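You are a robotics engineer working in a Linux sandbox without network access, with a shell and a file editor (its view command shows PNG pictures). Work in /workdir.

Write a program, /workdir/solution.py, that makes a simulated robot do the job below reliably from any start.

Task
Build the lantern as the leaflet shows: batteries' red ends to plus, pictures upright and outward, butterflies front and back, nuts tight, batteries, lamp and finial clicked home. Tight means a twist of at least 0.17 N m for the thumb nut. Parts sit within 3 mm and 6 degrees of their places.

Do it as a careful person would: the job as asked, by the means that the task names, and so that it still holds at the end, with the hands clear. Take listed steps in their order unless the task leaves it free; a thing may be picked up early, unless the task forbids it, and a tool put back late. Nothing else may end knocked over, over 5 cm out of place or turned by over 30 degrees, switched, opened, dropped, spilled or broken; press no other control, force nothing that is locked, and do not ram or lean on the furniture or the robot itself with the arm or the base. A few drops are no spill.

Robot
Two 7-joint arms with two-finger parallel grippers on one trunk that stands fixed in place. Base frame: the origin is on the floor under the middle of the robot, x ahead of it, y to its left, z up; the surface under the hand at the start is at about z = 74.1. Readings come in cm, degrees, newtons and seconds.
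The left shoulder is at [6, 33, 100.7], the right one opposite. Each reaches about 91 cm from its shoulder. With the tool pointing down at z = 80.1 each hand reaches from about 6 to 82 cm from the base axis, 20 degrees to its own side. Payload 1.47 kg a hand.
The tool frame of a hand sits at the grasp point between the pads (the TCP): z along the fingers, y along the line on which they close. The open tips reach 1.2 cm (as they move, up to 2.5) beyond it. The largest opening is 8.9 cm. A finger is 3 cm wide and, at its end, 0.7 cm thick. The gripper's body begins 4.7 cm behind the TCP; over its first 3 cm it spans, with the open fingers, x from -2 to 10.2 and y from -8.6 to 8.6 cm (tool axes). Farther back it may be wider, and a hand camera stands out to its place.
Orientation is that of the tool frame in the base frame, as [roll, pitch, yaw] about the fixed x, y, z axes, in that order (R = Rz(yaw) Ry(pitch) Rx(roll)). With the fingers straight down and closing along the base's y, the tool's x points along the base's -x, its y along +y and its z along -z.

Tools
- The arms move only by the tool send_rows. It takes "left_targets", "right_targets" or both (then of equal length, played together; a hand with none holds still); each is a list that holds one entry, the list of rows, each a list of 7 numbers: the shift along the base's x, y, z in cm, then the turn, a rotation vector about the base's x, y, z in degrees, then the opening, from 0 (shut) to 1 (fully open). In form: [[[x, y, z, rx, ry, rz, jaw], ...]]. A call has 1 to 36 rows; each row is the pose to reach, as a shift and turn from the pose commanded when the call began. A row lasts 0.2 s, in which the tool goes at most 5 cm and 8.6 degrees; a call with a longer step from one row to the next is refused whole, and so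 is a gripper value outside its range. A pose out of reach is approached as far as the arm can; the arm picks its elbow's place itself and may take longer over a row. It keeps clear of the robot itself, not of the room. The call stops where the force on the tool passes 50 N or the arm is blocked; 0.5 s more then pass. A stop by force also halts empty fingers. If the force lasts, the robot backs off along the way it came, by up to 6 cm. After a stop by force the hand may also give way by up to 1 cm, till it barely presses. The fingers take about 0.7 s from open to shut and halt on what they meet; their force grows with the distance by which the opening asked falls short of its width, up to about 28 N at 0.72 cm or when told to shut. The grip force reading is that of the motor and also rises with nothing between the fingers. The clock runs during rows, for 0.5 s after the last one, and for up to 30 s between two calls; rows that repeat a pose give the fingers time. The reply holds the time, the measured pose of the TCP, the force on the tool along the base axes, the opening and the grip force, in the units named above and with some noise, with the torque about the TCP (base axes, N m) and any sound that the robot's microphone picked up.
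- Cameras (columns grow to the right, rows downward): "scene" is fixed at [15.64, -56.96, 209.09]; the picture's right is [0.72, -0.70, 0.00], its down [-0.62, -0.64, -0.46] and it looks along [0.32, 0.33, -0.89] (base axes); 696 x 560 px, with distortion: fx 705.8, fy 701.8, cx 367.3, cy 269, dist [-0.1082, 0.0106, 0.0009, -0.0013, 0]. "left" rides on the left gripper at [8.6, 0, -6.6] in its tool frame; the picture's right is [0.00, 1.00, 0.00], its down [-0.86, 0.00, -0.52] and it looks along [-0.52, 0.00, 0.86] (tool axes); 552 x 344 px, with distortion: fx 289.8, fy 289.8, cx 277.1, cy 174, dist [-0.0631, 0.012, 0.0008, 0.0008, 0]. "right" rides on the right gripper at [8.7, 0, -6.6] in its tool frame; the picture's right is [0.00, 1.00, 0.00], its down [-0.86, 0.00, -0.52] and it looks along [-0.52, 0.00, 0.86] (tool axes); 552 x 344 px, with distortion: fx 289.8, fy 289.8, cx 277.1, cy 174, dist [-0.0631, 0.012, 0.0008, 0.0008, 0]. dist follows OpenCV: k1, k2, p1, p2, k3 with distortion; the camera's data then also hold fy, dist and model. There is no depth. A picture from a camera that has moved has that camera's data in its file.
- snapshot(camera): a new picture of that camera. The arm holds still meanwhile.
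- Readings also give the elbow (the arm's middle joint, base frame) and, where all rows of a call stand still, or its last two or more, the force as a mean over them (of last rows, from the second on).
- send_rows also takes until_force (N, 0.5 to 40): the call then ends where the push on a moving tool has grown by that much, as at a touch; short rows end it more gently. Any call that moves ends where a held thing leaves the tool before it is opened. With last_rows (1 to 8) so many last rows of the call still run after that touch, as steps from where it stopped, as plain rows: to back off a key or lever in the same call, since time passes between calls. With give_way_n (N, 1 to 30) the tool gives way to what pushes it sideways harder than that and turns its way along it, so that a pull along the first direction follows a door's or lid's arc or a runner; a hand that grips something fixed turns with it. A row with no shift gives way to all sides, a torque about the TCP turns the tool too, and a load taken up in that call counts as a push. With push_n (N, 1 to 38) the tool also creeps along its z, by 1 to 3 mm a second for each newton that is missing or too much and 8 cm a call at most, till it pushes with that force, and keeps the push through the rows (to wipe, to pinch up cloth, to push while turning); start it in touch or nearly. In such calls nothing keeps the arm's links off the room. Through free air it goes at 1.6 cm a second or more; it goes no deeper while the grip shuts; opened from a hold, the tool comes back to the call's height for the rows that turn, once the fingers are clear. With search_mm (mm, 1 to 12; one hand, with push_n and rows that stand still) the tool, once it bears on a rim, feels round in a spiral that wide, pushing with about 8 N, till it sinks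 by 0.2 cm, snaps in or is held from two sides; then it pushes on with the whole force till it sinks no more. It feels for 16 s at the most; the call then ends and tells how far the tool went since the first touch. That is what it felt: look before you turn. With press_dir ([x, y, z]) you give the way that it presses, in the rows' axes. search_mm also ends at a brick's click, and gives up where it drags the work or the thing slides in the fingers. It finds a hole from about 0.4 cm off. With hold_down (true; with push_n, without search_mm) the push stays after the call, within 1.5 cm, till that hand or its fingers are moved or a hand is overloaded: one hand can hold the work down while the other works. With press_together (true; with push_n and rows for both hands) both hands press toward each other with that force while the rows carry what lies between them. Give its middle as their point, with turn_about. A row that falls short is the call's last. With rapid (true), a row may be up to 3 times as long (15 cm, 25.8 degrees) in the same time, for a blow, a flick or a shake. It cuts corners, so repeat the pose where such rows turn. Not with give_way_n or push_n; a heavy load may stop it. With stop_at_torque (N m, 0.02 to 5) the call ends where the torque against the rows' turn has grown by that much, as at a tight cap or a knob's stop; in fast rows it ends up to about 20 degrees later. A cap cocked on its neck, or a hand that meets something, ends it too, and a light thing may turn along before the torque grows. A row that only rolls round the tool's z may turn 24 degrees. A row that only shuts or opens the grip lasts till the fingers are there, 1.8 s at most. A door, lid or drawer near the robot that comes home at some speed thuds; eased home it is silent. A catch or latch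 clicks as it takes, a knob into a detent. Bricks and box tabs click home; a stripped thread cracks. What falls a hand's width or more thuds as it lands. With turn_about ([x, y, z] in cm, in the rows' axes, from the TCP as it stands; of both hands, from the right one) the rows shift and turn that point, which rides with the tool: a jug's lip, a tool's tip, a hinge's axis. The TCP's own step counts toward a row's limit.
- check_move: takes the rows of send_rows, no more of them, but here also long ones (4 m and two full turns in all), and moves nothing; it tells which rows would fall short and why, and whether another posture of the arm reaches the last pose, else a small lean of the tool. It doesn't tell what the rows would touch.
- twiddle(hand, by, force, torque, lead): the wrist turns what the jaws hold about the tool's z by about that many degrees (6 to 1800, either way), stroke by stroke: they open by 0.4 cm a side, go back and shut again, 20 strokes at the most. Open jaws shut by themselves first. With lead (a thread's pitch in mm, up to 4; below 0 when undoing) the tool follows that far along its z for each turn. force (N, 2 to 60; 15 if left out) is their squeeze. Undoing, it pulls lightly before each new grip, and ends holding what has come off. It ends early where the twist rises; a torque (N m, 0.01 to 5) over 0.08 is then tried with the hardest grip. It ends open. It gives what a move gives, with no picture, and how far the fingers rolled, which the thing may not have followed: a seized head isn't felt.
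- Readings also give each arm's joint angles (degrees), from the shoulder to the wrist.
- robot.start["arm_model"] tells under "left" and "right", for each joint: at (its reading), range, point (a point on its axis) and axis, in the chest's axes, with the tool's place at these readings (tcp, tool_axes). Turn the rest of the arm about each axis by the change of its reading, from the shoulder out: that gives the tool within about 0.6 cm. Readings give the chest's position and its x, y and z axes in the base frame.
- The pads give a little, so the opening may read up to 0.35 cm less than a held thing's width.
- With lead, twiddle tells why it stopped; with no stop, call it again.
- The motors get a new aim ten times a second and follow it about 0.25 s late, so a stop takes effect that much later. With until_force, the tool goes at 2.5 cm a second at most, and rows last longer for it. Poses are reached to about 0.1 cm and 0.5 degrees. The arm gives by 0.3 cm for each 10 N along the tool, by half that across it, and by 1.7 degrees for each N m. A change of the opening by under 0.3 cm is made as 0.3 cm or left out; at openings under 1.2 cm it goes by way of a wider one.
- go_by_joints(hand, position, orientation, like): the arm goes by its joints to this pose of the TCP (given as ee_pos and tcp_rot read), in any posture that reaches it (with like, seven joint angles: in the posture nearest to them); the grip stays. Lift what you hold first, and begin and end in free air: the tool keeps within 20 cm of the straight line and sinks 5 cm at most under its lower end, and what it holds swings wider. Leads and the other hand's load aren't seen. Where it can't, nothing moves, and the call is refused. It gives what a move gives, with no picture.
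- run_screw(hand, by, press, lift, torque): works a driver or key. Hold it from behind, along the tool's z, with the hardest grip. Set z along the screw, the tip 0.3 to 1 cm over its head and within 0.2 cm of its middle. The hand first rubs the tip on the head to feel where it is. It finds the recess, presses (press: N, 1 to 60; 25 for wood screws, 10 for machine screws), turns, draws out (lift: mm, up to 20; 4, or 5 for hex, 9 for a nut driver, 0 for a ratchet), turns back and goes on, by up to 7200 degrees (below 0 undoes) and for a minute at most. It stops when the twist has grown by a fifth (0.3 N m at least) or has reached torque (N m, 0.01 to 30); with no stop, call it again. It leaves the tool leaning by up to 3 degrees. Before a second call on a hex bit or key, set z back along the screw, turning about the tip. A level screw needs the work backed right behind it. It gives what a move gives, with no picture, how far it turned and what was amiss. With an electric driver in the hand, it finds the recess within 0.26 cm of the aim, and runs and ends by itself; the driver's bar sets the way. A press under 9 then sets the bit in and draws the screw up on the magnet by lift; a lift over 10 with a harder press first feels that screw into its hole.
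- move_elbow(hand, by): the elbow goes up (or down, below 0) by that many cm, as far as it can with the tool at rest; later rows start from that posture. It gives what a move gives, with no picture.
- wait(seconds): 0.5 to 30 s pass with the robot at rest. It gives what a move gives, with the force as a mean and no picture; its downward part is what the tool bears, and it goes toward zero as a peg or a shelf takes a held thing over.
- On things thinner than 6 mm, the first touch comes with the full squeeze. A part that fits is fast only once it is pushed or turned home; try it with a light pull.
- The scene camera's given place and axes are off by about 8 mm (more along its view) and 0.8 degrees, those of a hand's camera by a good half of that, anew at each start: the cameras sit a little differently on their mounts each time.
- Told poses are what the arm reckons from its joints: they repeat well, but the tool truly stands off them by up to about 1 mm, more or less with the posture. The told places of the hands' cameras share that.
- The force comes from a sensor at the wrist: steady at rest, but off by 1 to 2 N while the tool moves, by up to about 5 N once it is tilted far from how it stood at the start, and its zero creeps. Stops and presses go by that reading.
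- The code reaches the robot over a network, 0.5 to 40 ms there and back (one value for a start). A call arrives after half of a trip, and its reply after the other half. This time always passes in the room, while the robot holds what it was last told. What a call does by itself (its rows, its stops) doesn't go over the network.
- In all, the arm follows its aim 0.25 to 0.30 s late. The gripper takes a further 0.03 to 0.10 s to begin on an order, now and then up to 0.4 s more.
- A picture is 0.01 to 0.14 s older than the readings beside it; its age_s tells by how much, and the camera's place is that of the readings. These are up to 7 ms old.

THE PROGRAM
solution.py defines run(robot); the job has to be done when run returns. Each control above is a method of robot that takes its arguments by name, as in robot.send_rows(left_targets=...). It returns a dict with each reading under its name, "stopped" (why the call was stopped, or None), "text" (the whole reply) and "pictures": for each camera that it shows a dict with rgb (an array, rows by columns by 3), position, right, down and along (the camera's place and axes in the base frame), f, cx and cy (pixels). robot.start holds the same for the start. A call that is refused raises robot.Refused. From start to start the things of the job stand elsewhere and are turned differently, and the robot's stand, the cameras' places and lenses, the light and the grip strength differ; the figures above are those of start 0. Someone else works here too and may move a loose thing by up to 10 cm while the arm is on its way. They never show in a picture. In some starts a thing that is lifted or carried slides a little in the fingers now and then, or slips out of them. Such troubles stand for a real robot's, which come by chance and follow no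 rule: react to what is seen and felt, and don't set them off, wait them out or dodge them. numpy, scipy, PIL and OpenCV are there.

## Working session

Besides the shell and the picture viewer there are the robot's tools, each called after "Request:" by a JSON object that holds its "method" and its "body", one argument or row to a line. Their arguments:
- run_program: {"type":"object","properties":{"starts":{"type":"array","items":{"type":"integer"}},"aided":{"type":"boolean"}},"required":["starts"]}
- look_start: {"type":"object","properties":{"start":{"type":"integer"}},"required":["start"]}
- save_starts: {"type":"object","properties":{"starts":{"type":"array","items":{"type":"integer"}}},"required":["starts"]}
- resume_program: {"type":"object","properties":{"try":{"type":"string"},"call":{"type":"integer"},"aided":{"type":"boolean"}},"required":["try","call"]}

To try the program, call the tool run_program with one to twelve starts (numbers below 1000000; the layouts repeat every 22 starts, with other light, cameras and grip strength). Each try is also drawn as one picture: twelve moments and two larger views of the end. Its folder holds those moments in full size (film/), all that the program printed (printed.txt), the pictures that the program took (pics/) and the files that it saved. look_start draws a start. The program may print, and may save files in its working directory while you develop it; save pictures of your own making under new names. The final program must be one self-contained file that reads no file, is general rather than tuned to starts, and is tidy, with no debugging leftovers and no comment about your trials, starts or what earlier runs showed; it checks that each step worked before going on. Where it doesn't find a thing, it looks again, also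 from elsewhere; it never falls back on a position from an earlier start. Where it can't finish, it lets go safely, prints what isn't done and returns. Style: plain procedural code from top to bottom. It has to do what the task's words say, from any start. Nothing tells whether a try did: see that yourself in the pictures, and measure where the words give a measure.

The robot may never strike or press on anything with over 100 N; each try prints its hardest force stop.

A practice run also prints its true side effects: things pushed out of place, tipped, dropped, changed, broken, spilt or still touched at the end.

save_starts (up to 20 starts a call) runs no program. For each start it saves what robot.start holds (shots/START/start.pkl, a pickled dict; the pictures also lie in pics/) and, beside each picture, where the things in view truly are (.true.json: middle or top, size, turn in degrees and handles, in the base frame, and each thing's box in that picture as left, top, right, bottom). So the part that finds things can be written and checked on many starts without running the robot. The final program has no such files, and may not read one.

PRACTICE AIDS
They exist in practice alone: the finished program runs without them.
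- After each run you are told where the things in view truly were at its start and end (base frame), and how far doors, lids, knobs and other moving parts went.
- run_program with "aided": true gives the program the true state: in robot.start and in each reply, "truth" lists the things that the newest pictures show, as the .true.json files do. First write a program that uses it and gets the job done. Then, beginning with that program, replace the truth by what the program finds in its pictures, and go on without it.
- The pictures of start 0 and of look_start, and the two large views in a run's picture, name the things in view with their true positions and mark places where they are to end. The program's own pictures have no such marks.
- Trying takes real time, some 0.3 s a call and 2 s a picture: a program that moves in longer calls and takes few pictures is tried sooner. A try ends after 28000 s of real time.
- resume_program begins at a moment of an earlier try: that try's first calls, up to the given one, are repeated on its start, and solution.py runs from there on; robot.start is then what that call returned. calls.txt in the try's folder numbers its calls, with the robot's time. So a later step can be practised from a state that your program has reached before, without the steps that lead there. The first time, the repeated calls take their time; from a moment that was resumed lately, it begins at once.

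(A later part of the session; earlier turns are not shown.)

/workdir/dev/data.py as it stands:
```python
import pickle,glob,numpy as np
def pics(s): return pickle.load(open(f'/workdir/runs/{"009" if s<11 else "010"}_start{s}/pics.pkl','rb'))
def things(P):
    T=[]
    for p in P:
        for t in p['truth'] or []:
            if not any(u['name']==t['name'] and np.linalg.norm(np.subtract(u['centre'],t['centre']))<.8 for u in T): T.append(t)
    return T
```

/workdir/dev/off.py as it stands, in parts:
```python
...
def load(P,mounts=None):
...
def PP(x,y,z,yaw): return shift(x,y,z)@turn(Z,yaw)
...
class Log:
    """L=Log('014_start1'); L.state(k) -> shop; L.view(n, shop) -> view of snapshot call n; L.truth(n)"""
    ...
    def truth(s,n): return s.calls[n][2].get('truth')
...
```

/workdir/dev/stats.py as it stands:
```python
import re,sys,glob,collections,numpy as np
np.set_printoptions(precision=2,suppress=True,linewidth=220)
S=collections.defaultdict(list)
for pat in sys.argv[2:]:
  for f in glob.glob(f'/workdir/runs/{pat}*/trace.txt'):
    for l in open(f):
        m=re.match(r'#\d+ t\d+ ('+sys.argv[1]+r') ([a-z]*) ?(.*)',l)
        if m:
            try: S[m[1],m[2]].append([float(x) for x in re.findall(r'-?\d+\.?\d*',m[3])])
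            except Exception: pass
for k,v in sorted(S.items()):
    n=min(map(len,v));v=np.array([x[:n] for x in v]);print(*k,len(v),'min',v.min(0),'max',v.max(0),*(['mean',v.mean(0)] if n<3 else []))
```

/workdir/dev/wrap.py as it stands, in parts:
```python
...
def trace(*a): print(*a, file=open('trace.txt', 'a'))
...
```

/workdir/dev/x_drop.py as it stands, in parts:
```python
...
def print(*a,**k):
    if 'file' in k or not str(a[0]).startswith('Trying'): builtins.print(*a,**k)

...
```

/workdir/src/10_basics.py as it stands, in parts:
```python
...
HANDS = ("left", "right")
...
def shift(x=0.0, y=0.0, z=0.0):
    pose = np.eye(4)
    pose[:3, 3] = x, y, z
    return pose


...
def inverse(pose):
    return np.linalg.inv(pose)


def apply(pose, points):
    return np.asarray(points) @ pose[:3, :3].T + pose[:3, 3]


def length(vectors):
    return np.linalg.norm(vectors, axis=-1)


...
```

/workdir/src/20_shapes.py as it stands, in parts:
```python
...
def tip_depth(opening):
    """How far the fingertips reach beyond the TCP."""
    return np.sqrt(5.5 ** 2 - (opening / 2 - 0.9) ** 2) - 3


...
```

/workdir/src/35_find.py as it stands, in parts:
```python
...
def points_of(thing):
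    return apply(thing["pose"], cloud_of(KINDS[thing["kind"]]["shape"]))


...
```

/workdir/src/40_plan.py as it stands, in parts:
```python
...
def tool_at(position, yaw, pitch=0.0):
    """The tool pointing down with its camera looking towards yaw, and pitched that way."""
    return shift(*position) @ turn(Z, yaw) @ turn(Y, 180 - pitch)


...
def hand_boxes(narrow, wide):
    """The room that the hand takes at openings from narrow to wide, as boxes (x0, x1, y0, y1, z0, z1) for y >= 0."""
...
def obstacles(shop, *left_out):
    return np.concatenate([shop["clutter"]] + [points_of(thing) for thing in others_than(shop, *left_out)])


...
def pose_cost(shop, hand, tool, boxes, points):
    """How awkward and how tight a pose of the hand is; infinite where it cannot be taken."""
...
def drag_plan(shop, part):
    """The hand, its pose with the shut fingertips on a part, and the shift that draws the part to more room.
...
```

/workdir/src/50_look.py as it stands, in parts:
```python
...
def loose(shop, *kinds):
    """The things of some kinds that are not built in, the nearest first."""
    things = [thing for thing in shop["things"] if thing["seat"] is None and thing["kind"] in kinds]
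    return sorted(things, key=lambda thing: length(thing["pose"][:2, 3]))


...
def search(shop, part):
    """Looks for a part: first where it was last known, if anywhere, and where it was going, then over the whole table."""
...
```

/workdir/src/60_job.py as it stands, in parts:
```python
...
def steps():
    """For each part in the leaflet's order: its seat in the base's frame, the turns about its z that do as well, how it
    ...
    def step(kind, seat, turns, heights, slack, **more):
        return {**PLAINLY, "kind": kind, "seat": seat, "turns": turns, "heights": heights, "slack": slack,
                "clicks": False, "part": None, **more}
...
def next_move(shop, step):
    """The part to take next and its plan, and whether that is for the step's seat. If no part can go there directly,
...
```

```bash
cd /workdir && cat src/20*.py src/30*.py src/35*.py
```

```text
# ---------------------------------------------------------------- shapes
# A shape is a dict of lists. Its convex "solids" hide what lies behind them; each has a colour, planes (normal and
# offset) and a cloud of points that the hands keep clear of. Its "edges" (rows of point and tangent) and the
# outlines of its "cones", which depend on the view, are matched to pictures.

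def join(*shapes):
    return {key: [item for shape in shapes for item in shape.get(key, [])] for key in ("solids", "edges", "cones")}


def line(start, end):
    start, end = np.array(start, float), np.array(end, float)
    count = int(np.clip(length(end - start) / 0.22, 1, 28))
    points = start + np.outer((np.arange(count) + 0.5) / count, end - start)
    return {"edges": [np.c_[points, np.tile(unit(end - start), (count, 1))]]}


def outline(corners):
    return join(*[line(a, b) for a, b in zip(corners, np.roll(corners, -1, axis=0))])


def rectangle(x0, x1, y0, y1, z):
    return np.array([[x0, y0, z], [x1, y0, z], [x1, y1, z], [x0, y1, z]], float)


def prism(corners, height):
    return join(outline(corners), outline(corners + height * Z), *[line(c, c + height * Z) for c in corners])


def circle(count):
    angles = np.arange(count) * 2 * np.pi / count
    return np.c_[np.cos(angles), np.sin(angles), np.zeros(count)]


def ring(radius, z, x=0.0, y=0.0):
    out = circle(int(np.clip(radius * 36, 16, 72)))
    return {"edges": [np.c_[out * radius + [x, y, z], np.cross(Z, out)]]}


def bulk(colour, x0, x1, y0, y1, z0, z1):
    """A box whose edges are not looked for."""
    low, high = np.sort([[x0, y0, z0], [x1, y1, z1]], axis=0)
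    ticks = [np.linspace(a, b, min(int((b - a) / 0.7) + 2, 24)) for a, b in zip(low, high)]
    return {"solids": [{"colour": colour, "planes": np.c_[np.r_[np.eye(3), -np.eye(3)], np.r_[high, -low]],
                        "cloud": np.stack(np.meshgrid(*ticks), -1).reshape(-1, 3)}]}


def block(colour, x0, x1, y0, y1, z0, z1):
    return join(bulk(colour, x0, x1, y0, y1, z0, z1), prism(rectangle(x0, x1, y0, y1, z0), z1 - z0))


def lathe(colour, profile, x=0.0, y=0.0, rings=None):
    """A round body from (radius, z) pairs; rings lists the pairs that show as an edge."""
    out = circle(16)
    pieces = [ring(*profile[i], x, y) for i in (range(len(profile)) if rings is None else rings)]
    for (r0, z0), (r1, z1) in zip(profile, profile[1:]):
        if z1 > z0:
            slope = (r1 - r0) / (z1 - z0)
            sides = np.c_[out - slope * Z, out @ [x, y, 0] + 0.98 * r0 - slope * z0] / np.hypot(1, slope)
            levels = np.linspace(z0, z1, int(np.hypot(z1 - z0, r1 - r0) / 0.7) + 2)
            cloud = np.concatenate([out[::1 if r0 > 1 else 2] * (r0 + slope * (z - z0)) + [x, y, z] for z in levels])
            solid = {"colour": colour, "planes": np.r_[sides, [[0, 0, 1, z1], [0, 0, -1, -z0]]], "cloud": cloud}
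            pieces.append({"solids": [solid], "cones": [(x, y, z0, z1, r0, slope)]})
    return join(*pieces)


def cloud_of(shape):
    return np.concatenate([solid["cloud"] for solid in shape["solids"]])


def edges_seen_from(shape, eye):
    """The edges of a shape, with the outlines that its round parts show to an eye."""
    edges = list(shape["edges"])
    for x, y, z0, z1, r0, slope in shape["cones"]:
        away = eye[:2] - [x, y]
        cosine = (r0 + slope * (eye[2] - z0)) / max(length(away), 1e-6)
        if abs(cosine) < 0.97:
            for angle in np.arctan2(away[1], away[0]) + np.array([1, -1]) * np.arccos(cosine):
                out = np.array([np.cos(angle), np.sin(angle), 0])
                edges += line(out * r0 + [x, y, z0], out * (r0 + slope * (z1 - z0)) + [x, y, z1])["edges"]
    return np.concatenate(edges)


def hidden_by(shape, pose, points, eye, margin):
    """Which points the solids of a shape at a pose, grown by margin, hide from an eye."""
    points, eye = apply(inverse(pose), points), apply(inverse(pose), eye)
    hidden = np.zeros(len(points), bool)
    for solid in shape["solids"]:
        planes = solid["planes"]
        room = planes[:, 3:] + margin - planes[:, :3] @ points.T
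        rate = planes[:, :3] @ (eye - points).T
        crossing = room / np.where(np.abs(rate) < 1e-9, 1e-9, rate)
        hidden |= np.where(rate <= -1e-9, crossing, 0).max(axis=0) < np.where(rate > -1e-9, crossing, 1).min(axis=0)
    return hidden


# ---------------------------------------------------------------- the kit's parts and the gripper

RODS = [(-4.6, -4.6), (4.6, -4.6), (4.6, 4.6), (-4.6, 4.6)]
PLATE_TOP, FRAME_TOP, ROD_TOP = 1.8, 11.7, 12.8
FULL_OPENING, LETTING_GO = 8.88, 0.5


def base_shape():
    """The plus marks lie towards x, the front towards -y."""
    pieces = [block("wood", -6.8, 6.8, -6.8, 6.8, 0, PLATE_TOP), bulk("black", -2.85, 2.85, -2.6, 2.6, 1.7, 1.82),
              outline(rectangle(-2.85, 2.85, -2.6, 2.6, 1.82))]
    pieces += [block(None, side * 2.6, side * 2.85, -2.6, 2.6, PLATE_TOP, 3.4) for side in (-1, 1)]
    for x, y in RODS:
        pieces += [outline(rectangle(x - 1.15, x + 1.15, y - 1.15, y + 1.15, PLATE_TOP)),
                   lathe(None, [(0.25, 2.3), (0.25, ROD_TOP)], x, y, rings=[])]
    return join(*pieces)


def battery_shape():
    """The red end lies towards z."""
    return join(lathe("green", [(0.7, -2.38), (0.7, 1.05)]), lathe("red", [(0.7, 1.05), (0.7, 2.38)], rings=[1]))


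def lamp_shape():
    return join(block(None, -3.15, 3.15, -2.9, 2.9, 0, 2.26), bulk("white", -3.15, 3.15, -2.9, 2.9, 2.2, 2.26),
                lathe(None, [(1.2, 2.26), (1.2, 3.9)]), lathe("yellow", [(0.48, 4.0), (0.48, 4.8)], rings=[1]))


def shade_shape():
    return join(lathe("amber", [(1.6, 0), (1.6, 5.2)]), ring(1.26, 0), ring(1.26, 5.2))


def post_shape():
    side = [[-1.1, -1.1, 0], [-0.195, -1.1, 0], [-0.195, -0.63, 0], [0.195, -0.63, 0], [0.195, -1.1, 0]]
    corners = np.concatenate([apply(turn(Z, angle), side) for angle in range(0, 360, 90)])
    return join(bulk("wood", -1.1, 1.1, -1.1, 1.1, 0, 9.2), prism(corners, 9.2), ring(0.33, 0), ring(0.33, 9.2))


def panel_shape(*patches):
    """The picture faces -y; patches are its coloured areas as (colour, x0, x1, z0, z1)."""
    picture = apply(turn(X, 90), rectangle(-3.33, 3.33, 0.4, 8.3, 0.19))
    return join(block(None, -3.9, 3.9, -0.15, 0.15, 0, 8.7), outline(picture),
                *[bulk(colour, x0, x1, -0.2, -0.15, z0, z1) for colour, x0, x1, z0, z1 in patches])


def frame_shape():
    bars = [bulk("wood", *box, 0, 1) for box in ((-6, 3.14, -6, -3.14), (3.14, 6, -6, 3.14), (-3.14, 6, 3.14, 6), (-6, -3.14, -3.14, 6))]
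    return join(*bars, prism(rectangle(-6, 6, -6, 6, 0), 1), ring(3.14, 1), *[ring(0.38, 1, x, y) for x, y in RODS])


def nut_shape():
    return join(lathe("brass", [(0.78, 0), (0.78, 0.3), (1.12, 0.42), (1.12, 1.4)], rings=[0, 2, 3]), ring(0.42, 0), ring(0.33, 1.4))


def roof_shape():
    return join(lathe(None, [(3.05, 0), (3.05, 0.6)], rings=[0]), lathe(None, [(0.3, 4), (0.3, 5)], rings=[1]),
                lathe("teal", [(3.8, 0.6), (3.8, 0.9), (1.49, 2.37), (1.49, 4)]))


def finial_shape():
    return join(lathe("brass", [(0.89, 0), (0.89, 1.2)]), ring(0.35, 0),
                lathe("pink", [(0.8, 1.2), (1.17, 1.69), (1.17, 2.51), (0.69, 3.25)], rings=[3]))


def rack_shape():
    rails = [block("wood", -10, 10, row + side * 0.28, row + side * 1.04, 0.6, 2) for row in (-3.3, 3.3) for side in (-1, 1)]
    return join(block("wood", -10, 10, -4.7, 4.7, 0, 0.6), *rails)


def leaflet_shape():
    """The sheet with its white margins. The room behind it counts as taken, so that no part is seen in its print."""
    margins = [bulk("paper", x0, x1, 0, 0.1, 0, z1) for x0, x1, z1 in ((-21, 21, 1.5), (-21, -19.5, 9), (19.5, 21, 9))]
    sheet = bulk(None, -21, 21, 0.1, 0.2, 0, 29.7)
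    sheet["solids"][0]["planes"] = bulk(None, -21, 21, 0.1, 15, 0, 29.7)["solids"][0]["planes"]
    return join(*margins, sheet, outline(apply(turn(X, 90), rectangle(-21, 21, 0, 29.7, 0))))


def tip_depth(opening):
    """How far the fingertips reach beyond the TCP."""
    return np.sqrt(5.5 ** 2 - (opening / 2 - 0.9) ** 2) - 3


def finger_shape(opening):
    """The fingers in the tool frame, with the edges that the hand's camera sees against the room."""
    tip = tip_depth(opening)
    pieces = []
    for side in (-1, 1):
        pad = side * opening / 2
        plate, rib, knuckle = pad + side * 0.74, pad + side * 1.43, pad + side * 3.5
        pieces += [bulk(None, -1.5, 1.55, pad, plate, tip - 4, tip), bulk(None, -0.8, 0.8, plate, rib, tip - 4, tip - 1),
                   bulk(None, -1.5, 1.5, pad, knuckle, tip - 8, tip - 3.6),
                   line([-1.43, pad, tip - 2.8], [-1.43, pad, tip - 0.5]),
                   line([-1.1, pad, tip - 0.16], [1.1, pad, tip - 0.16]),
                   line([1.5, pad + side * 0.22, tip - 0.12], [1.5, pad + side * 0.68, tip - 0.12]),
                   line([1.55, plate, tip - 1.4], [1.55, plate, tip - 0.4]),
                   line([0.75, rib, tip - 3.3], [0.75, rib, tip - 1.3])]
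    return join(*pieces)


# ---------------------------------------------------------------- pictures

def make_view(picture, tool, opening, eye):
    """A picture with what is needed to measure in it. The eye holds what all pictures of its camera share: the
    "mount", which corrects the camera's told place, and the "table", which is the table's colour."""
    told = shift(*picture["position"])
    told[:3, :3] = Rotation.from_matrix(np.array([picture["right"], picture["down"], picture["along"]]).T).as_matrix()
    image = np.asarray(picture["rgb"], np.float32)
    smooth = cv2.GaussianBlur(image, (0, 0), 0.8)
    slopes = cv2.Sobel(smooth, -1, 1, 0, scale=0.125) + 1j * cv2.Sobel(smooth, -1, 0, 1, scale=0.125)
    contrast = np.sum(slopes ** 2, axis=2)
    view = {**eye, "image": image, "told": told, "tool": tool, "fingers": finger_shape(opening), "tints": {},
            "ridges": contrast / (0.5 * np.abs(contrast) + cv2.GaussianBlur(np.abs(contrast), (0, 0), 2.5) + 12),
            "lens": (picture["f"], picture["fy"], picture["cx"], picture["cy"], *picture["dist"][:4]),
            "open": np.full(image.shape[:2], 255, np.uint8)}
    for solid in view["fingers"]["solids"]:
        cv2.fillConvexPoly(view["open"], cv2.convexHull(np.int32(pixels_of(view, apply(tool, solid["cloud"])))), 0)
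    return view


def camera_of(view):
    return view["told"] @ view["mount"]


def project(view, points):
    """The pixels of points that are given in the camera's frame."""
    fx, fy, cx, cy, k1, k2, p1, p2 = view["lens"]
    depth = np.maximum(points[..., 2], 0.1)
    x, y = points[..., 0] / depth, points[..., 1] / depth
    x, y = np.clip(x, -2, 2), np.clip(y, -2, 2)
    r2 = x * x + y * y
    gain = 1 + k1 * r2 + k2 * r2 * r2
    return np.stack([fx * (x * gain + 2 * p1 * x * y + p2 * (r2 + 2 * x * x)) + cx,
                     fy * (y * gain + p1 * (r2 + 2 * y * y) + 2 * p2 * x * y) + cy], -1)


def pixels_of(view, points):
    return project(view, apply(inverse(camera_of(view)), points))


def sample(image, pixels, mode=cv2.INTER_LINEAR):
    return cv2.remap(image, pixels.astype(np.float32), None, mode)


def in_sight(view, points, screens):
    """Which points lie in the picture and behind neither the fingers nor one of the (shape, pose) screens."""
    pixels, eye = pixels_of(view, points), camera_of(view)[:3, 3]
    seen = np.all((pixels > 5) & (pixels < np.array(view["image"].shape[1::-1]) - 6), axis=1)
    for shape, pose in [(view["fingers"], view["tool"])] + screens:
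        if seen.any() and length(np.cross(unit(points[seen] - eye), pose[:3, 3] - eye)).min() < length(cloud_of(shape)).max() + 0.3:
            seen[seen] = ~hidden_by(shape, pose, points[seen] + 0.3 * unit(eye - points[seen]), eye, 0.1)
    return seen


def visible_edges(view, shape, pose, screens):
    eye = camera_of(view)[:3, 3]
    edges = edges_seen_from(shape, apply(inverse(pose), eye))
    edges = edges[~hidden_by(shape, pose, apply(pose, edges[:, :3]), eye, -0.03)]
    return edges[in_sight(view, apply(pose, edges[:, :3]), screens)]


# ---------------------------------------------------------------- fitting edges to pictures
# A sight is a (view, edges) pair. The fits seek the unknowns for which place(unknowns), a list with each sight's
# pose in its camera's frame, lays the edges on those in the pictures; spread tells how far each unknown may be off.

def linearised(sights, place, unknowns):
    """For each sight: the edges' pixels, their normals in the picture, and how the pixels move with the unknowns."""
    poses = [place(unknowns + nudge) for nudge in np.r_[[0 * unknowns], 1e-3 * np.eye(len(unknowns))]]
    result = []
    for index, (view, edges) in enumerate(sights):
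        pixels = project(view, np.array([apply(pose[index], edges[:, :3]) for pose in poses]))
        tangents = unit(project(view, apply(poses[0][index], edges[:, :3] + 0.01 * edges[:, 3:])) - pixels[0])
        result.append((view, pixels[0], tangents[:, ::-1] * [1, -1], (pixels[1:] - pixels[0]) / 1e-3))
    return result


def agreement(view, pixels, normals):
    """How clearly the picture has an edge with the given normal at each pixel, from about 0 to 1."""
    columns, rows = np.moveaxis(np.rint(pixels).astype(int), -1, 0)
    ridges = view["ridges"].take(rows * view["ridges"].shape[1] + columns, mode="clip")
    return np.clip((ridges * (normals @ [1, -1j]) ** 2).real, -0.4, 0.8) / 0.8


def rough_fit(sights, place, spread):
    """Tries many guesses and then more round the best ones."""
    random = np.random.default_rng(0)
    guesses = np.zeros((1, len(spread)))
    lines = linearised(sights, place, guesses[0])
    stride = sum(len(edges) for _, edges in sights) // 300 + 1
    for count, width in ((1200, 1.0), (40, 0.25), (25, 0.08)):
        near = guesses + random.normal(size=(count, *guesses.shape)) * spread * width
        guesses = np.r_[guesses, near.reshape(-1, len(spread))]
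        scores = [agreement(view, pixels[::stride] + np.tensordot(guesses, moves[:, ::stride], 1), normals[::stride])
                  for view, pixels, normals, moves in lines]
        score = np.concatenate(scores, axis=1).mean(axis=1) - 0.004 * length(guesses / spread) ** 2
        guesses = guesses[np.argsort(-score)[:16]]
    return guesses[0]


def nearest_edges(view, pixels, normals, reach):
    """Along each normal: the offset to the clearest edge within about reach pixels, and its clearness from 0 to 1."""
    offsets = np.arange(-reach - 1, reach + 1.01, 0.25)
    across = pixels[:, None] + normals[:, None] * offsets[:, None]
    tangents = normals[:, None, ::-1] * [1, -1]
    profile = sum(sample(view["image"], across + k * tangents, cv2.INTER_CUBIC) for k in (-1, 0, 1)) / 3
    steep = length(profile[:, 6:] - profile[:, :-6])
    before, here, after, offsets = steep[:, :-2], steep[:, 1:-1], steep[:, 2:], offsets[4:-4]
    peaks = np.where((here > before) & (here >= after), here, 0)
    best = np.arange(len(pixels)), np.argmax(peaks * np.exp(-1.4 * (offsets / reach) ** 2), axis=1)
    between = 0.125 * (before[best] - after[best]) / np.minimum(before[best] - 2 * here[best] + after[best], -1e-6)
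    return offsets[best[1]] + np.clip(between, -0.125, 0.125), peaks[best] ** 2 / (peaks[best] ** 2 + 100)


def fit(sights, place, spread, rough=True):
    """The best unknowns, and how well the pictures then bear the edges out, from 0 to 1."""
    spread = np.maximum(spread, 1e-4)
    unknowns = rough_fit(sights, place, spread) if rough else np.zeros(len(spread))
    for reach in (3, 2, 1.5) if rough else (6, 4, 3, 2, 1.5):
        lines = linearised(sights, place, unknowns)
        offsets, clearness = np.concatenate([nearest_edges(*entry[:3], reach) for entry in lines], axis=1)
        slopes = np.concatenate([np.sum(moves * normals, axis=2) for _, _, normals, moves in lines], axis=1)
        change = np.zeros(len(spread))
        for scale in np.linspace(reach, max(reach / 3, 0.7), 5):
            weights = clearness / (1 + ((offsets - change @ slopes) / scale) ** 2) ** 2
            change = np.linalg.solve(slopes * weights @ slopes.T + np.diag(spread ** -2),
                                     slopes * weights @ offsets - unknowns / spread ** 2)
        unknowns = unknowns + change
    shown = np.concatenate([agreement(*entry[:3]) for entry in lines])
    return unknowns, np.mean(np.minimum(shown, shown * np.exp(-0.7 * (offsets - change @ slopes) ** 2)))


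def fit_pose(views, shape, pose, spread, screens=(), pivot=None):
    """A shape's pose and its support. The spread is for shifts and turns in the pivot's axes (else the base's)."""
    sights = [(view, visible_edges(view, shape, pose, list(screens))) for view in views]
    sights = sorted([sight for sight in sights if len(sight[1]) >= 12], key=lambda sight: -len(sight[1]))[:5]
    if not sights:
        return pose, 0.0
    pivot = shift(*pose[:3, 3]) if pivot is None else pivot
    before, after = [inverse(camera_of(view)) @ pivot for view, _ in sights], inverse(pivot) @ pose
    step, support = fit(sights, lambda step: before @ from_step(step) @ after, spread)
    return pivot @ from_step(step) @ after, support


def calibrate(views, base=None):
    """Corrects the mount of one hand's camera by its fingers and, where its pose is given, by the lantern's base."""
    mount = views[0]["mount"]
    sights = [(view, np.concatenate(view["fingers"]["edges"])) for view in views]
    tools = [inverse(camera_of(view)) @ view["tool"] for view in views]
    if base is None:
        mount[:] = mount @ shift(*fit(sights, lambda step: shift(*-step) @ tools, [0.35, 0.35, 0.5])[0])
        return None
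    base = shift(*base[:3, 3]) @ turn(Z, heading(base[:3, 0]))
    seen = [(view, visible_edges(view, KINDS["base"]["shape"], base, [])) for view in views]
    seen = [sight for sight in seen if len(sight[1]) > 100]
    bases = [inverse(camera_of(view)) @ base for view, _ in seen]
    step, _ = fit(sights + seen, lambda step: inverse(from_step(step[:6])) @ (tools + [b @ from_step(step[6:]) for b in bases]),
                  [0.3, 0.3, 0.3, 0.5, 0.5, 0.5, 0.4, 0.4, 0.4, 0, 0, 1], rough=False)
    mount[:] = mount @ from_step(step[:6])
    return base @ from_step(step[6:])


# ---------------------------------------------------------------- finding things

# Ranges of hue, saturation and brightness, in a picture that is scaled so that the table is a grey of brightness 1.
COLOURS = {
    "wood": (2, 40, 0.22, 2, 0.15, 1.7), "black": (-999, 999, -1, 0.22, -1, 0.75), "white": (-999, 999, -1, 0.2, 1.1, 9),
    "paper": (-999, 999, -1, 0.3, 1.2, 9), "amber": (25, 60, 0.28, 2, 0.3, 9), "brass": (25, 72, 0.3, 2, 0.35, 9),
    "blue": (184, 232, 0.17, 2, 0.4, 9), "orange": (5, 33, 0.47, 2, 0.4, 9), "crimson": (-28, 11, 0.46, 2, 0.3, 9),
    "teal": (154, 200, 0.35, 2, 0.3, 9), "green": (95, 156, 0.22, 2, 0.3, 9), "red": (-21, 22, 0.42, 2, 0.75, 9),
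    "pink": (-58, 0, 0.26, 2, 0.6, 9), "yellow": (35, 70, 0.27, 2, 1, 9), "bare": (-999, 999, -1, 0.2, 0.62, 9),
}
LEAST_SUPPORT = 0.25

# How things are looked for: whether they may have fallen over, on which levels over the table, how far their height
# and their two tilts may be off, and the least quality that counts as found.
AS_LAID = {"fallen": False, "levels": [0], "slack": (0.1, 0.2, 0.2), "least": 0.33}
RACKED = {**AS_LAID, "least": 0.18}
FALLEN = {**AS_LAID, "fallen": True, "slack": (0.02, 0.2, 0.2), "least": 0.4}
PROPPED = {"fallen": True, "levels": (0.3, PLATE_TOP, FRAME_TOP), "slack": (0.5, 5, 5), "least": 0.33}


def tint(view, colour):
    """How much each pixel is of a colour, from 0 to 255. Any glint may be one of brass."""
    if colour not in view["tints"]:
        hue, saturation, value = cv2.split(cv2.cvtColor(cv2.blur(view["image"], (3, 3)) / view["table"], cv2.COLOR_RGB2HSV))
        h0, h1, s0, s1, v0, v1 = COLOURS[colour]
        inside = np.minimum.reduce([((h1 - h0) / 2 - np.abs(wrapped(hue - (h0 + h1) / 2))) / 8, (saturation - s0) / 0.12,
                                    (s1 - saturation) / 0.12, (value - v0) / 0.2, (v1 - value) / 0.2])
        glint = (colour == "brass") & (view["image"][..., 0] > 250)
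        view["tints"][colour] = np.uint8(np.clip(inside + 0.5, glint, 1) * view["open"])
    return view["tints"][colour]


def colour_spots(shape):
    """For each colour of a shape, points that lie well inside its solids of that colour."""
    spots = {}
    for solid in shape["solids"]:
        if solid["colour"]:
            middle, half = solid["cloud"].mean(axis=0), np.ptp(solid["cloud"], axis=0) / 2
            spots.setdefault(solid["colour"], []).extend(middle + (solid["cloud"] - middle) * np.maximum(1 - 0.5 / half, 0.5))
    return {colour: np.random.default_rng(0).permutation(points)[:40] for colour, points in spots.items()}


def spots_around(points):
    """Points beside a group of points, each as high as the highest of those near it."""
    trials = (points[:, None] + 1.5 * circle(12)).reshape(-1, 3)
    gaps = length(trials[:, None, :2] - points[:, :2])
    trials[:, 2] = np.where(gaps < 2.2, points[:, 2], 0).max(axis=1)
    return trials[gaps.min(axis=1) > 1.35]


def colour_map(views, colour, level):
    """For a grid of points, the share of the views that show a colour there."""
    shown, seen = np.zeros(level.shape[:2], np.float32), np.zeros(level.shape[:2], np.float32)
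    for view in views:
        pixels = pixels_of(view, level)
        shown += sample(tint(view, colour), pixels)
        seen += sample(view["open"], pixels)
    return shown / (seen + 40)


def likely_places(views, shape, rest, period, middle, reach):
    """Places on the level of middle and within reach of it where the colours of a resting shape show, the best first."""
    cell, footprint = 0.4, apply(rest, cloud_of(shape))[:, :2]
    xs, ys = [np.arange(-r, r, cell) for r in reach]
    grid = np.stack(np.meshgrid(xs, ys, [0]), -1)[:, :, 0] + middle
    maps, patterns = {}, []
    for colour, spots in colour_spots(shape).items():
        inside = apply(rest, spots)
        outside = spots_around(inside)
        beyond = length(outside[:, None, :2] - footprint).min(axis=1) > 0.6
        outside = outside[beyond] if beyond.sum() > 3 else outside
        patterns.append((colour, inside, outside[::len(outside) // 30 + 1]))
    best, best_yaw = np.zeros(grid.shape[:2]), np.zeros(grid.shape[:2])
    for yaw in range(0, max(period, 1), 5 if np.ptp(footprint) > 10 else 10):
        scores = []
        for colour, inside, outside in patterns:
            scores.append(0)
            for points, weight in ((inside, 1 / len(inside)), (outside, -0.5 / len(outside))):
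                for x, y, z in np.rint(apply(turn(Z, yaw), points) / [cell, cell, 0.7]).astype(int):
                    if (colour, z) not in maps:
                        maps[colour, z] = np.pad(colour_map(views, colour, grid + 0.7 * z * Z), 64)
                    scores[-1] += weight * maps[colour, z][64 + y:, 64 + x:][:len(ys), :len(xs)]
        score = np.prod(np.maximum(scores, 0), axis=0) ** (1 / len(scores))
        best, best_yaw = np.maximum(best, score), np.where(score > best, yaw, best_yaw)
    peaks = np.argwhere((best >= cv2.dilate(best, np.ones((9, 9)))) & (best > max(0.15, 0.3 * best.max())))
    return [shift(*grid[row, column]) @ turn(Z, best_yaw[row, column]) for row, column in sorted(peaks, key=lambda peak: -best[tuple(peak)])]


def colour_support(views, shape, pose, screens, unseen=0.0):
    """How well the views show the shape's colours where it is, from 0 to 1."""
    shares = []
    for colour, spots in colour_spots(shape).items():
        spots = apply(pose, spots)
        covers = screens + [({"solids": [solid]}, pose) for solid in shape["solids"] if solid["colour"] != colour]
        shown = [share for view in views
                 for share in sample(tint(view, colour), pixels_of(view, spots)[None])[0][in_sight(view, spots, covers)]]
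        shares += [np.mean(shown) / 255] if len(shown) > 3 else []
    return np.prod(shares) ** (1 / len(shares)) if shares else unseen


def screens_of(things):
    return [(KINDS[thing["kind"]]["shape"], thing["pose"]) for thing in things]


def points_of(thing):
    return apply(thing["pose"], cloud_of(KINDS[thing["kind"]]["shape"]))


def overlaps(thing, others):
    """Whether a thing would share its room with one of the others, rather than lie beside it or on it."""
    shape = KINDS[thing["kind"]]["shape"]
    spots = apply(thing["pose"], np.concatenate(list(colour_spots(shape).values()))) + 0.35 * Z
    for other_shape, pose in screens_of(others):
        local = apply(inverse(pose), spots)
        inside = [np.all(local @ solid["planes"][:, :3].T < solid["planes"][:, 3] + 0.15, axis=1) for solid in other_shape["solids"]]
        same = other_shape is shape and length(pose[:3, 3] - thing["pose"][:3, 3]) < 1.2 + 0.3 * np.ptp(cloud_of(shape)[:, 0])
        if same or np.any(inside, axis=0).mean() > 0.1:
            return True
    return False


def examined(views, kind, pose, others, slack=AS_LAID["slack"], unseen=0.0):
    """The thing of a kind that fits the views best near a pose, with how well it does as its "quality"."""
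    shape, screens = KINDS[kind]["shape"], screens_of(others)
    wide = [0.35 + 0.04 * np.ptp(cloud_of(shape)[:, 0]), 0.5, *slack, 7]
    for spread in (wide, wide, [0.15, 0.15, *np.minimum(slack, (0.1, 0.5, 0.5)), 2]):
        pivot = shift(*apply(pose, cloud_of(shape).mean(axis=0))) @ turn(Z, heading(pose[:3, 1]) - 90)
        pose, support = fit_pose(views, shape, pose, spread, screens, pivot)
    quality = support * np.sqrt(colour_support(views, shape, pose, screens, unseen)) / KINDS[kind].get("clarity", 1)
    return {"kind": kind, "pose": pose, "seat": None, "quality": quality}


def find(views, kind, middle, reach, others, count, how):
    """Up to count things of a kind that rest within reach of a point on the table, the best first."""
    found, chosen = [], []
    for (side, rest, period, twists), level in itertools.product(rests_of(kind, how["fallen"]), how["levels"]):
        shape = KINDS[side]["shape"]
        places = likely_places(views, shape, rest, period, middle + level * Z, reach)[:40]
        poses = (place @ turn(Z, twist) @ rest for place in places for twist in twists)
        likely = (pose for pose in poses if not overlaps({"kind": side, "pose": pose}, others)
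                  and colour_support(views, shape, pose, screens_of(others)) > 0.25)
        most = max((3 * count + 2) * len(twists), 24)
        found += [examined(views, side, pose, others, how["slack"]) for pose in itertools.islice(likely, most)]
    for thing in sorted(found, key=lambda thing: -thing["quality"]):
        if thing["quality"] > how["least"] and not overlaps(thing, others + chosen):
            chosen.append(thing)
    return chosen[:count]


def corner_fullness(views, pose):
    """How fully the two lower corners of a panel's back show: less where they are cut off, as at its true lower end."""
    inward, shares = np.arange(-0.3, 0.7, 0.02), []
    for view, side in itertools.product(views, (-1, 1)):
        corner = apply(pose, np.stack(np.meshgrid(side * (3.9 - inward), [0.15], inward), -1)[0])
        patch = sample(view["image"], pixels_of(view, corner))[..., 2]
        patch = (patch - np.median(patch[0])) / max(patch[-1, -1] - np.median(patch[0]), 10)
        shares.append(patch[np.argmax(patch[:, -1] > 0.8), np.argmax(patch[-1] > 0.8)])
    return np.median(shares)


def way_round(views, kind, pose):
    """The pose of a panel that seems to show its back at a pose: by its picture if that shows after all, else by its corners."""
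    ends = [pose, pose @ tipped(180, 8.7, 0)]
    shown = [colour_support(views, KINDS[kind]["shape"], end @ turn(Z, 180), []) for end in ends]
    return ends[np.argmax(shown)] @ turn(Z, 180) if max(shown) > 0.25 else min(ends, key=lambda end: corner_fullness(views, end))


def plus_side(views, pose):
    """The base's pose, turned so that its x points to the red plus marks."""
    def redness(turned):
        marks = apply(turned, np.concatenate([0.15 * circle(4) + [1, y, PLATE_TOP] for y in (-1.4, 1.4)]))
        shown = np.concatenate([sample(view["image"], pixels_of(view, marks)[None])[0][in_sight(view, marks, [])] for view in views])
        return np.mean(np.log((shown[:, 0] + 5) / (shown[:, 1] + 5))) if len(shown) else 0
    return max(pose, pose @ turn(Z, 180), key=redness)
```

```bash
cd /workdir && cat > dev/batt.py <<'E'
exec(open('/workdir/dev/off.py').read())
import re,collections
C=collections.Counter()
for d in sorted(sum([glob.glob(f'/workdir/runs/{r}_*') for r in sys.argv[1:]],[])):
    L=Log(os.path.basename(d));n=int(re.search(r'#(\d+) t\d+ === STEP 2.0',L.txt)[1]);m=int(re.search(r'#(\d+) t\d+ === STEP 3.0',L.txt)[1]);out=None
    for k in L.snaps(n-1,m):
        T=L.truth(k) or []
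        b=[t for t in T if 'base' in t['name']];c=[t for t in T if 'battery' in t['name']]
        if b and len(c)==2 and not out:
            B=PP(*b[0]['centre'],b[0]['yaw']);out=[(*np.abs(apply(inverse(B),t['centre']).round(1)).tolist(),round((t['yaw']-b[0]['yaw']+180)%360-180),t['tilt']) for t in c]
    snaps=sum('snap' in (c[2].get('heard') or '') for c in L.calls.values())
    C['clicks',snaps]+=1
    for o in out or [None]: C[o]+=1
for k,v in C.most_common(): print(v,k)
E
timeout 550 python dev/batt.py 029 030 031 2>&1 | cut -c1-140 | head -40
```

```text
35 ('clicks', 4)
6 (0.0, 1.4, 3.5, 0, 0)
6 (0.0, 1.4, 3.5, 0, 9)
5 (0.0, 1.5, 3.5, 0, 1)
4 (0.0, 1.5, 3.5, 0, 8)
4 (0.0, 1.4, 3.5, 0, 1)
3 (0.0, 1.5, 3.5, 0, 9)
3 (0.0, 1.5, 3.5, 0, 0)
2 (0.0, 1.4, 3.4, 0, 1)
1 (0.0, 1.5, 3.5, 0, 6)
1 (0.0, 1.4, 3.5, -1, 1)
1 (0.1, 1.5, 3.5, 0, 117)
1 (0.1, 1.4, 3.5, 1, 6)
1 (0.0, 1.5, 3.5, 1, 9)
1 (0.0, 1.4, 3.5, -1, 21)
1 (0.0, 1.4, 3.5, -1, 12)
1 (0.0, 1.5, 3.4, 0, 9)
1 (0.0, 1.5, 3.5, 0, 4)
1 (0.0, 1.4, 3.5, 0, 145)
1 (0.1, 1.5, 3.5, 0, 1)
1 (0.0, 1.4, 3.5, 0, 2)
1 (0.0, 1.5, 3.5, 0, 102)
1 (0.0, 1.4, 3.4, 0, 53)
1 (0.1, 1.5, 3.5, 0, 0)
1 ('clicks', 3)
1 (0.0, 1.5, 3.5, 0, 5)
1 (0.1, 1.5, 3.5, 0, 2)
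1 (0.1, 1.4, 3.5, -1, 24)
1 (0.0, 1.5, 3.5, 0, 24)
1 (0.0, 1.4, 3.5, 0, 112)
1 (0.0, 1.5, 3.5, 0, 2)
1 (0.0, 1.4, 3.5, 0, 10)
1 (0.0, 1.4, 3.6, -1, 35)
1 (0.0, 1.4, 3.5, -1, 5)
1 (0.0, 1.5, 3.4, 0, 4)
1 (0.0, 1.5, 3.5, -1, 0)
1 (0.0, 1.4, 3.5, 0, 99)
1 (0.0, 1.4, 3.5, 2, 9)
1 (0.0, 1.4, 3.5, -1, 6)
1 (0.0, 1.5, 3.4, -1, 2)
```

```bash
cd /workdir && grep -l -i 'crack' runs/02[78]_*/trace.txt | wc -l; grep -h ' twid ' runs/028_start103/trace.txt | cut -c1-420 | head -3
cat > dev/t_moved.py <<'E'
exec(open('/workdir/dev/off.py').read())
rng=np.random.default_rng(int(sys.argv[1]));bad=[];n=0;t0=time.time();cnt={'direct':0,'relay':0,'drag':0,'none':0}
while time.time()-t0<float(sys.argv[2]):
    s=int(rng.integers(112,134));d=glob.glob(f'/workdir/runs/0[23][09]_start{s}')[0];k=int(rng.choice([0,0,0,1,1,1,2,3,4,12,13,17,18]))
    _,shop,reply=pickle.load(open(f'{d}/state{k}.pkl','rb'));shop['reply']=reply;step=steps()[k];part=loose(shop,step['kind'])[0]
    a=rng.uniform(0,6.28);r=rng.uniform(6,10);part['pose']=shift(r*np.cos(a),r*np.sin(a))@part['pose']
    if length(obstacles(shop,part)[::2,None,:2]-points_of(part)[::5,:2]).min()<1: continue
    n+=1;p,plan,direct=next_move(shop,step)
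    res='direct' if direct else 'relay' if plan else 'drag' if drag_plan(shop,part) else 'none';cnt[res]+=1
    if res in('none','drag'): print(res,s,k,step['kind'],part['pose'][:3,3],flush=True)
    if res=='none': bad.append((d,k,part['pose']))
print(cnt);pickle.dump(bad,open(f'/tmp/bad{sys.argv[1]}.pkl','wb'))
E
(timeout 570 python dev/t_moved.py 1 450 > /tmp/m1.txt 2>&1 &) ; timeout 570 python dev/t_moved.py 2 450 > /tmp/m2.txt 2>&1; sleep 3; cat /tmp/m1.txt /tmp/m2.txt | cut -c1-150 | head -50
```

```text
0
   .446 twid l {'by': 1800, 'force': 25, 'torque': 0.2, 'lead': 1.0} [29.36 4.65 89.84] F [-0.1 -0.2 -0.2] T [0.03 -0.03 0.0] o 3.43 fingers rolled: 1210.0 strokes: 7
   .448 twid l {'by': 1800, 'force': 25, 'torque': 0.2, 'lead': 1.0} [29.35 4.72 89.61] F [0.1 -0.1 -0.4] T [0.02 0.01 -0.01] o 3.43 fingers rolled: 890.0 strokes: 6
   .450 twid l {'by': 1800, 'force': 25, 'torque': 0.2, 'lead': 1.0} [29.39 4.83 89.55] F [-0.1 -0.3 -0.2] T [0.05 -0.02 0.0] o 3.43 fingers rolled: 180.0 strokes: 4 stopped: the twist at the wrist rose to the torque asked for
none 118 1 battery [95.18 25.45 74.42]
Traceback (most recent call last):
  File "/workdir/dev/t_moved.py", line 5, in <module>
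    _,shop,reply=pickle.load(open(f'{d}/state{k}.pkl','rb'));shop['reply']=reply;step=steps()[k];part=loose(shop,step['kind'])[0]
                             ~~~~^^^^^^^^^^^^^^^^^^^^^^^^^^
FileNotFoundError: [Errno 2] No such file or directory: '/workdir/runs/030_start127/state17.pkl'
none 126 1 battery [90.13 17.17 73.64]
none 126 1 battery [90.58 13.36 73.64]
none 126 1 battery [80.97  5.58 73.64]
Traceback (most recent call last):
  File "/workdir/dev/t_moved.py", line 5, in <module>
    _,shop,reply=pickle.load(open(f'{d}/state{k}.pkl','rb'));shop['reply']=reply;step=steps()[k];part=loose(shop,step['kind'])[0]
                             ~~~~^^^^^^^^^^^^^^^^^^^^^^^^^^
FileNotFoundError: [Errno 2] No such file or directory: '/workdir/runs/030_start127/state18.pkl'
```

```bash
cd /workdir && sed -i 's/^    _,shop,reply=pickle.load/    if s==127: continue\n    _,shop,reply=pickle.load/' dev/t_moved.py
(timeout 570 python dev/t_moved.py 1 420 > /tmp/m1.txt 2>&1 &) ; timeout 570 python dev/t_moved.py 2 420 > /tmp/m2.txt 2>&1; sleep 20; cat /tmp/m1.txt /tmp/m2.txt | cut -c1-150 | head -60
```

```text
none 132 1 battery [87.32  3.6  74.84]
none 126 1 battery [88.65 18.69 73.64]
none 126 1 battery [89.84  9.34 73.64]
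none 126 1 battery [86.71  9.43 73.64]
none 132 1 battery [83.04  2.53 74.84]
{'direct': 89, 'relay': 11, 'drag': 0, 'none': 5}
drag 115 1 battery [78.45 -3.17 74.3 ]
none 118 1 battery [95.32 19.5  74.42]
none 132 1 battery [87.92  4.88 74.84]
{'direct': 177, 'relay': 17, 'drag': 1, 'none': 2}
```

```bash
cd /workdir && cat > /tmp/moves.py <<'E'
import glob,re,numpy as np
for f in sorted(glob.glob('/workdir/runs/0[23]*/trace.txt')):
    L=[l for l in open(f) if l.startswith('#')];last=None
    for i,l in enumerate(L):
        m=re.search(r' take (\w+) .*\[(.*)\]',l)
        if m: last=(m[1],np.array(m[2].split(),float))
        if last and re.search('TROUBLE the \w+ (was not seen between|was not seen in its place|has moved)',l):
            for q in L[i:i+40]:
                m=re.search(r' confirm '+last[0]+r' \[(.*?)\]',q)
                if m:
                    p=np.array(m[1].split(),float);d=p-last[1];sh=lambda p:min(np.hypot(p[0]-6,p[1]-s) for s in(33,-33))
                    if np.hypot(*d[:2])>2.5: print(f[14:26],last[0],last[1][:2].round(),d[:2].round(1),round(np.hypot(*d[:2]),1),'reach',round(sh(last[1])),round(sh(p)))
                    break
E
python /tmp/moves.py 2>/dev/null | head -50
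```

```text
023_start45/ shade [58.  3.] [-1.2 -5.3] 5.5 reach 60 59
023_start47/ shade [ 74. -19.] [ 4.  -8.8] 9.7 reach 69 72
023_start49/ nut [ 42. -25.] [ 2.8 -5.3] 6.0 reach 36 38
023_start51/ roof [ 44. -18.] [ 9.2 -0.6] 9.3 reach 41 50
023_start53/ battery [42. 14.] [6.5 6.7] 9.3 reach 41 45
024_start66/ battery [83. 10.] [ 5.8 -0.3] 5.8 reach 81 86
024_start70/ frame [ 71. -14.] [-5.4  7. ] 8.9 reach 68 65
024_start71/ battery [ 36. -12.] [6.7 5. ] 8.4 reach 36 45
024_start74/ post [74. 18.] [4.9 0.1] 4.9 reach 70 75
024_start75/ battery [36. 14.] [-6.8  8.2] 10.7 reach 36 26
025_start81/ battery [65. 17.] [1.2 7.5] 7.6 reach 61 61
025_start85/ nut [ 35. -12.] [-2.4  0.8] 2.5 reach 36 34
025_start85/ nut [ 32. -12.] [-8.8 -4.9] 10.1 reach 34 24
025_start85/ nut [ 24. -16.] [-3.2 -4.2] 5.2 reach 24 19
026_start83/ nut [52. -6.] [4.  6.5] 7.6 reach 53 60
027_start89/ finial [ 72. -30.] [-9.8 -1.1] 9.9 reach 66 56
027_start91/ nut [ 58. -25.] [-1.8  8.4] 8.5 reach 53 53
027_start93/ nut [ 56. -23.] [4.6 5.3] 7.1 reach 51 57
027_start94/ post [57. 21.] [-5.3 -7.3] 9.0 reach 53 50
028_start104 nut [ 53. -29.] [1.6 5.5] 5.7 reach 48 50
028_start105 frame [ 73. -20.] [-7.  -2.1] 7.3 reach 68 61
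029_start114 battery [43.  8.] [ 3.3 -4.3] 5.5 reach 45 50
029_start118 finial [ 65. -35.] [4.  3.1] 5.1 reach 59 63
029_start120 battery [75.  6.] [8.  4.2] 9.1 reach 74 81
029_start122 post [ 24. -41.] [43.6 42.8] 61.1 reach 20 70
029_start123 battery [ 57. -22.] [-5.1 -6.2] 8.1 reach 52 46
030_start124 battery [ 50. -18.] [-7.6  2.9] 8.2 reach 46 40
030_start127 nut [ 55. -18.] [-4.7  8.9] 10.1 reach 51 50
030_start130 battery [74. 35.] [4.  6.4] 7.6 reach 68 73
030_start132 lamp [ 71. -41.] [-5.  -4.1] 6.4 reach 66 61
030_start135 battery [57. 42.] [-6.4  3.1] 7.1 reach 52 46
031_start137 shade [ 71. -13.] [-8.3 -1.2] 8.4 reach 68 59
031_start141 battery [42. 14.] [-4.   4.6] 6.1 reach 41 35
031_start143 battery [77. 31.] [ 4.  -9.3] 10.1 reach 71 76
```

```bash
cd /workdir && cat > /tmp/tb.py <<'E'
exec(open('/workdir/dev/off.py').read())
bad=pickle.load(open('/tmp/bad1.pkl','rb'))+pickle.load(open('/tmp/bad2.pkl','rb'))
for d,k,pose in bad:
    _,shop,reply=pickle.load(open(f'{d}/state{k}.pkl','rb'));shop['reply']=reply;step=steps()[k];part=loose(shop,step['kind'])[0];part['pose']=pose
    rack=[t for t in shop['things'] if t['kind']=='rack'][0]
    cloud, points, boxes = points_of(part), obstacles(shop, part), hand_boxes(0, 0);top=np.r_[pose[:2,3],cloud[:,2].max()]
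    ok=[]
    for h in HANDS:
        for yaw in range(0,360,15):
            for pitch in (0,20,35,50,-20,-35,-50,-56,-62,-68):
                T=tool_at(top, yaw, pitch) @ shift(-1.55 * np.sign(pitch), 0, -tip_depth(0))
                if all(pose_cost(shop,h,shift(z=z)@T,boxes,points)<np.inf for z in(0,3)): ok.append((h[0],yaw,pitch))
    print(d[-3:],pose[:2,3],'reach',round(min(length(pose[:2,3]-[6,s]) for s in(33,-33))),'rack',apply(inverse(rack['pose']),pose[:3,3])[:2],len(ok),ok[:10])
E
timeout 500 python /tmp/tb.py 2>&1 | cut -c1-260
```

```text
132 [87.32  3.6 ] reach 86 rack [-9.09 15.74] 0 []
126 [88.65 18.69] reach 84 rack [-17.19  16.69] 0 []
126 [89.84  9.34] reach 87 rack [-7.82 17.65] 0 []
126 [86.71  9.43] reach 84 rack [-7.98 14.52] 0 []
132 [83.04  2.53] reach 83 rack [-8.65 11.34] 3 [('l', 120, -50), ('l', 135, -35), ('l', 315, 35)]
118 [95.32 19.5 ] reach 90 rack [-31.82   4.78] 0 []
132 [87.92  4.88] reach 87 rack [-10.27  16.51] 0 []
```

```bash
cd /workdir && python - <<'E'
import glob,re,collections
C=collections.Counter();tot=[];ex=collections.Counter()
for f in sorted(glob.glob('runs/02[78]_*/trace.txt')):
    n=0;a=0
    for l in open(f):
        if ' twid ' in l:
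            ex[("'by': 1800" in l,re.sub(r'[-\d.]+','',l.split('strokes')[-1]).strip()[:150])]+=1
            if "'by': 1800" in l: n+=1;a+=float(re.search(r'rolled: ([-\d.]+)',l)[1])
            else: C[n]+=1;tot.append(a);n=a=0
print(C,min(tot),max(tot));[print(v,k) for k,v in ex.items()]
E
grep -h -A3 ' twid .*rose to' runs/028_start103/trace.txt | cut -c1-330 | head -5; python dev/stats.py seated 028 2>/dev/null | cut -c1-200 | head -14
```

```text
Counter({3: 81, 2: 2}) 2119.0 2293.0
164 (True, ':')
83 (True, ':  stopped: the twist at the wrist rose to the torque asked for')
66 (False, ':  stopped: the twist at the wrist rose to the torque asked for')
17 (False, ':')
   .450 twid l {'by': 1800, 'force': 25, 'torque': 0.2, 'lead': 1.0} [29.39 4.83 89.55] F [-0.1 -0.3 -0.2] T [0.05 -0.02 0.0] o 3.43 fingers rolled: 180.0 strokes: 4 stopped: the twist at the wrist rose to the torque asked for
   .451 twid l {'by': 20, 'force': 25, 'torque': 0.28, 'lead': 1.0} [29.41 4.86 89.53] F [0.0 -0.3 -0.4] T [0.06 -0.02 0.0] o 3.47 fingers rolled: 20.0 strokes: 2
   .452 send l  [29.41 4.86 89.53] F [-0.1 -0.5 -0.2] T [0.07 -0.03 -0.01] o 2.75
   .453 send l  [29.35 4.85 95.53] F [0.2 -0.4 -0.1] T [0.07 0.02 0.0] o 2.75
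--
seated battery 31 min [ 0.6  -0.08 -0.08  0.1  -0.62 -0.69 -0.5 ] max [0.93 0.14 0.1  0.56 0.62 0.7  0.84]
seated butterfly 22 min [ 0.58 -0.14 -0.18 -0.21 -0.33 -1.28 -1.18] max [1.   0.18 0.03 0.11 0.53 0.51 1.09]
seated finial 11 min [ 0.55 -0.05 -0.02  0.06 -0.4  -0.34 -0.02] max [0.82 0.08 0.07 0.24 0.02 0.13 0.04]
seated frame 11 min [ 0.69 -0.02 -0.01 -0.06 -0.37 -0.06 -0.23] max [0.83 0.04 0.06 0.01 0.21 0.3  0.29]
seated lamp 11 min [ 0.67 -0.02 -0.02  0.05 -0.31 -0.21 -0.1 ] max [0.83 0.03 0.05 0.15 0.31 0.47 0.15]
seated nut 44 min [ 0.5  -0.08 -0.05 -0.2  -0.38 -0.44 -0.01] max [0.83 0.04 0.06 0.07 0.47 0.16 0.01]
seated post 44 min [ 0.58 -0.04 -0.03 -0.15 -0.18 -0.22 -0.7 ] max [0.91 0.05 0.04 0.05 0.37 0.33 1.38]
seated roof 11 min [ 0.66 -0.01 -0.03 -0.14 -0.21 -0.1   0.  ] max [0.75 0.07 0.06 0.03 0.37 0.27 0.01]
seated shade 11 min [ 0.79 -0.04 -0.06  0.01 -0.57 -0.53 -0.04] max [0.88 0.05 0.06 0.07 0.29 0.25 0.05]
seated tulip 23 min [ 0.59 -0.05 -0.05 -0.04 -0.87 -1.53 -0.53] max [1.   0.2  0.04 0.39 0.54 0.2  0.47]
```

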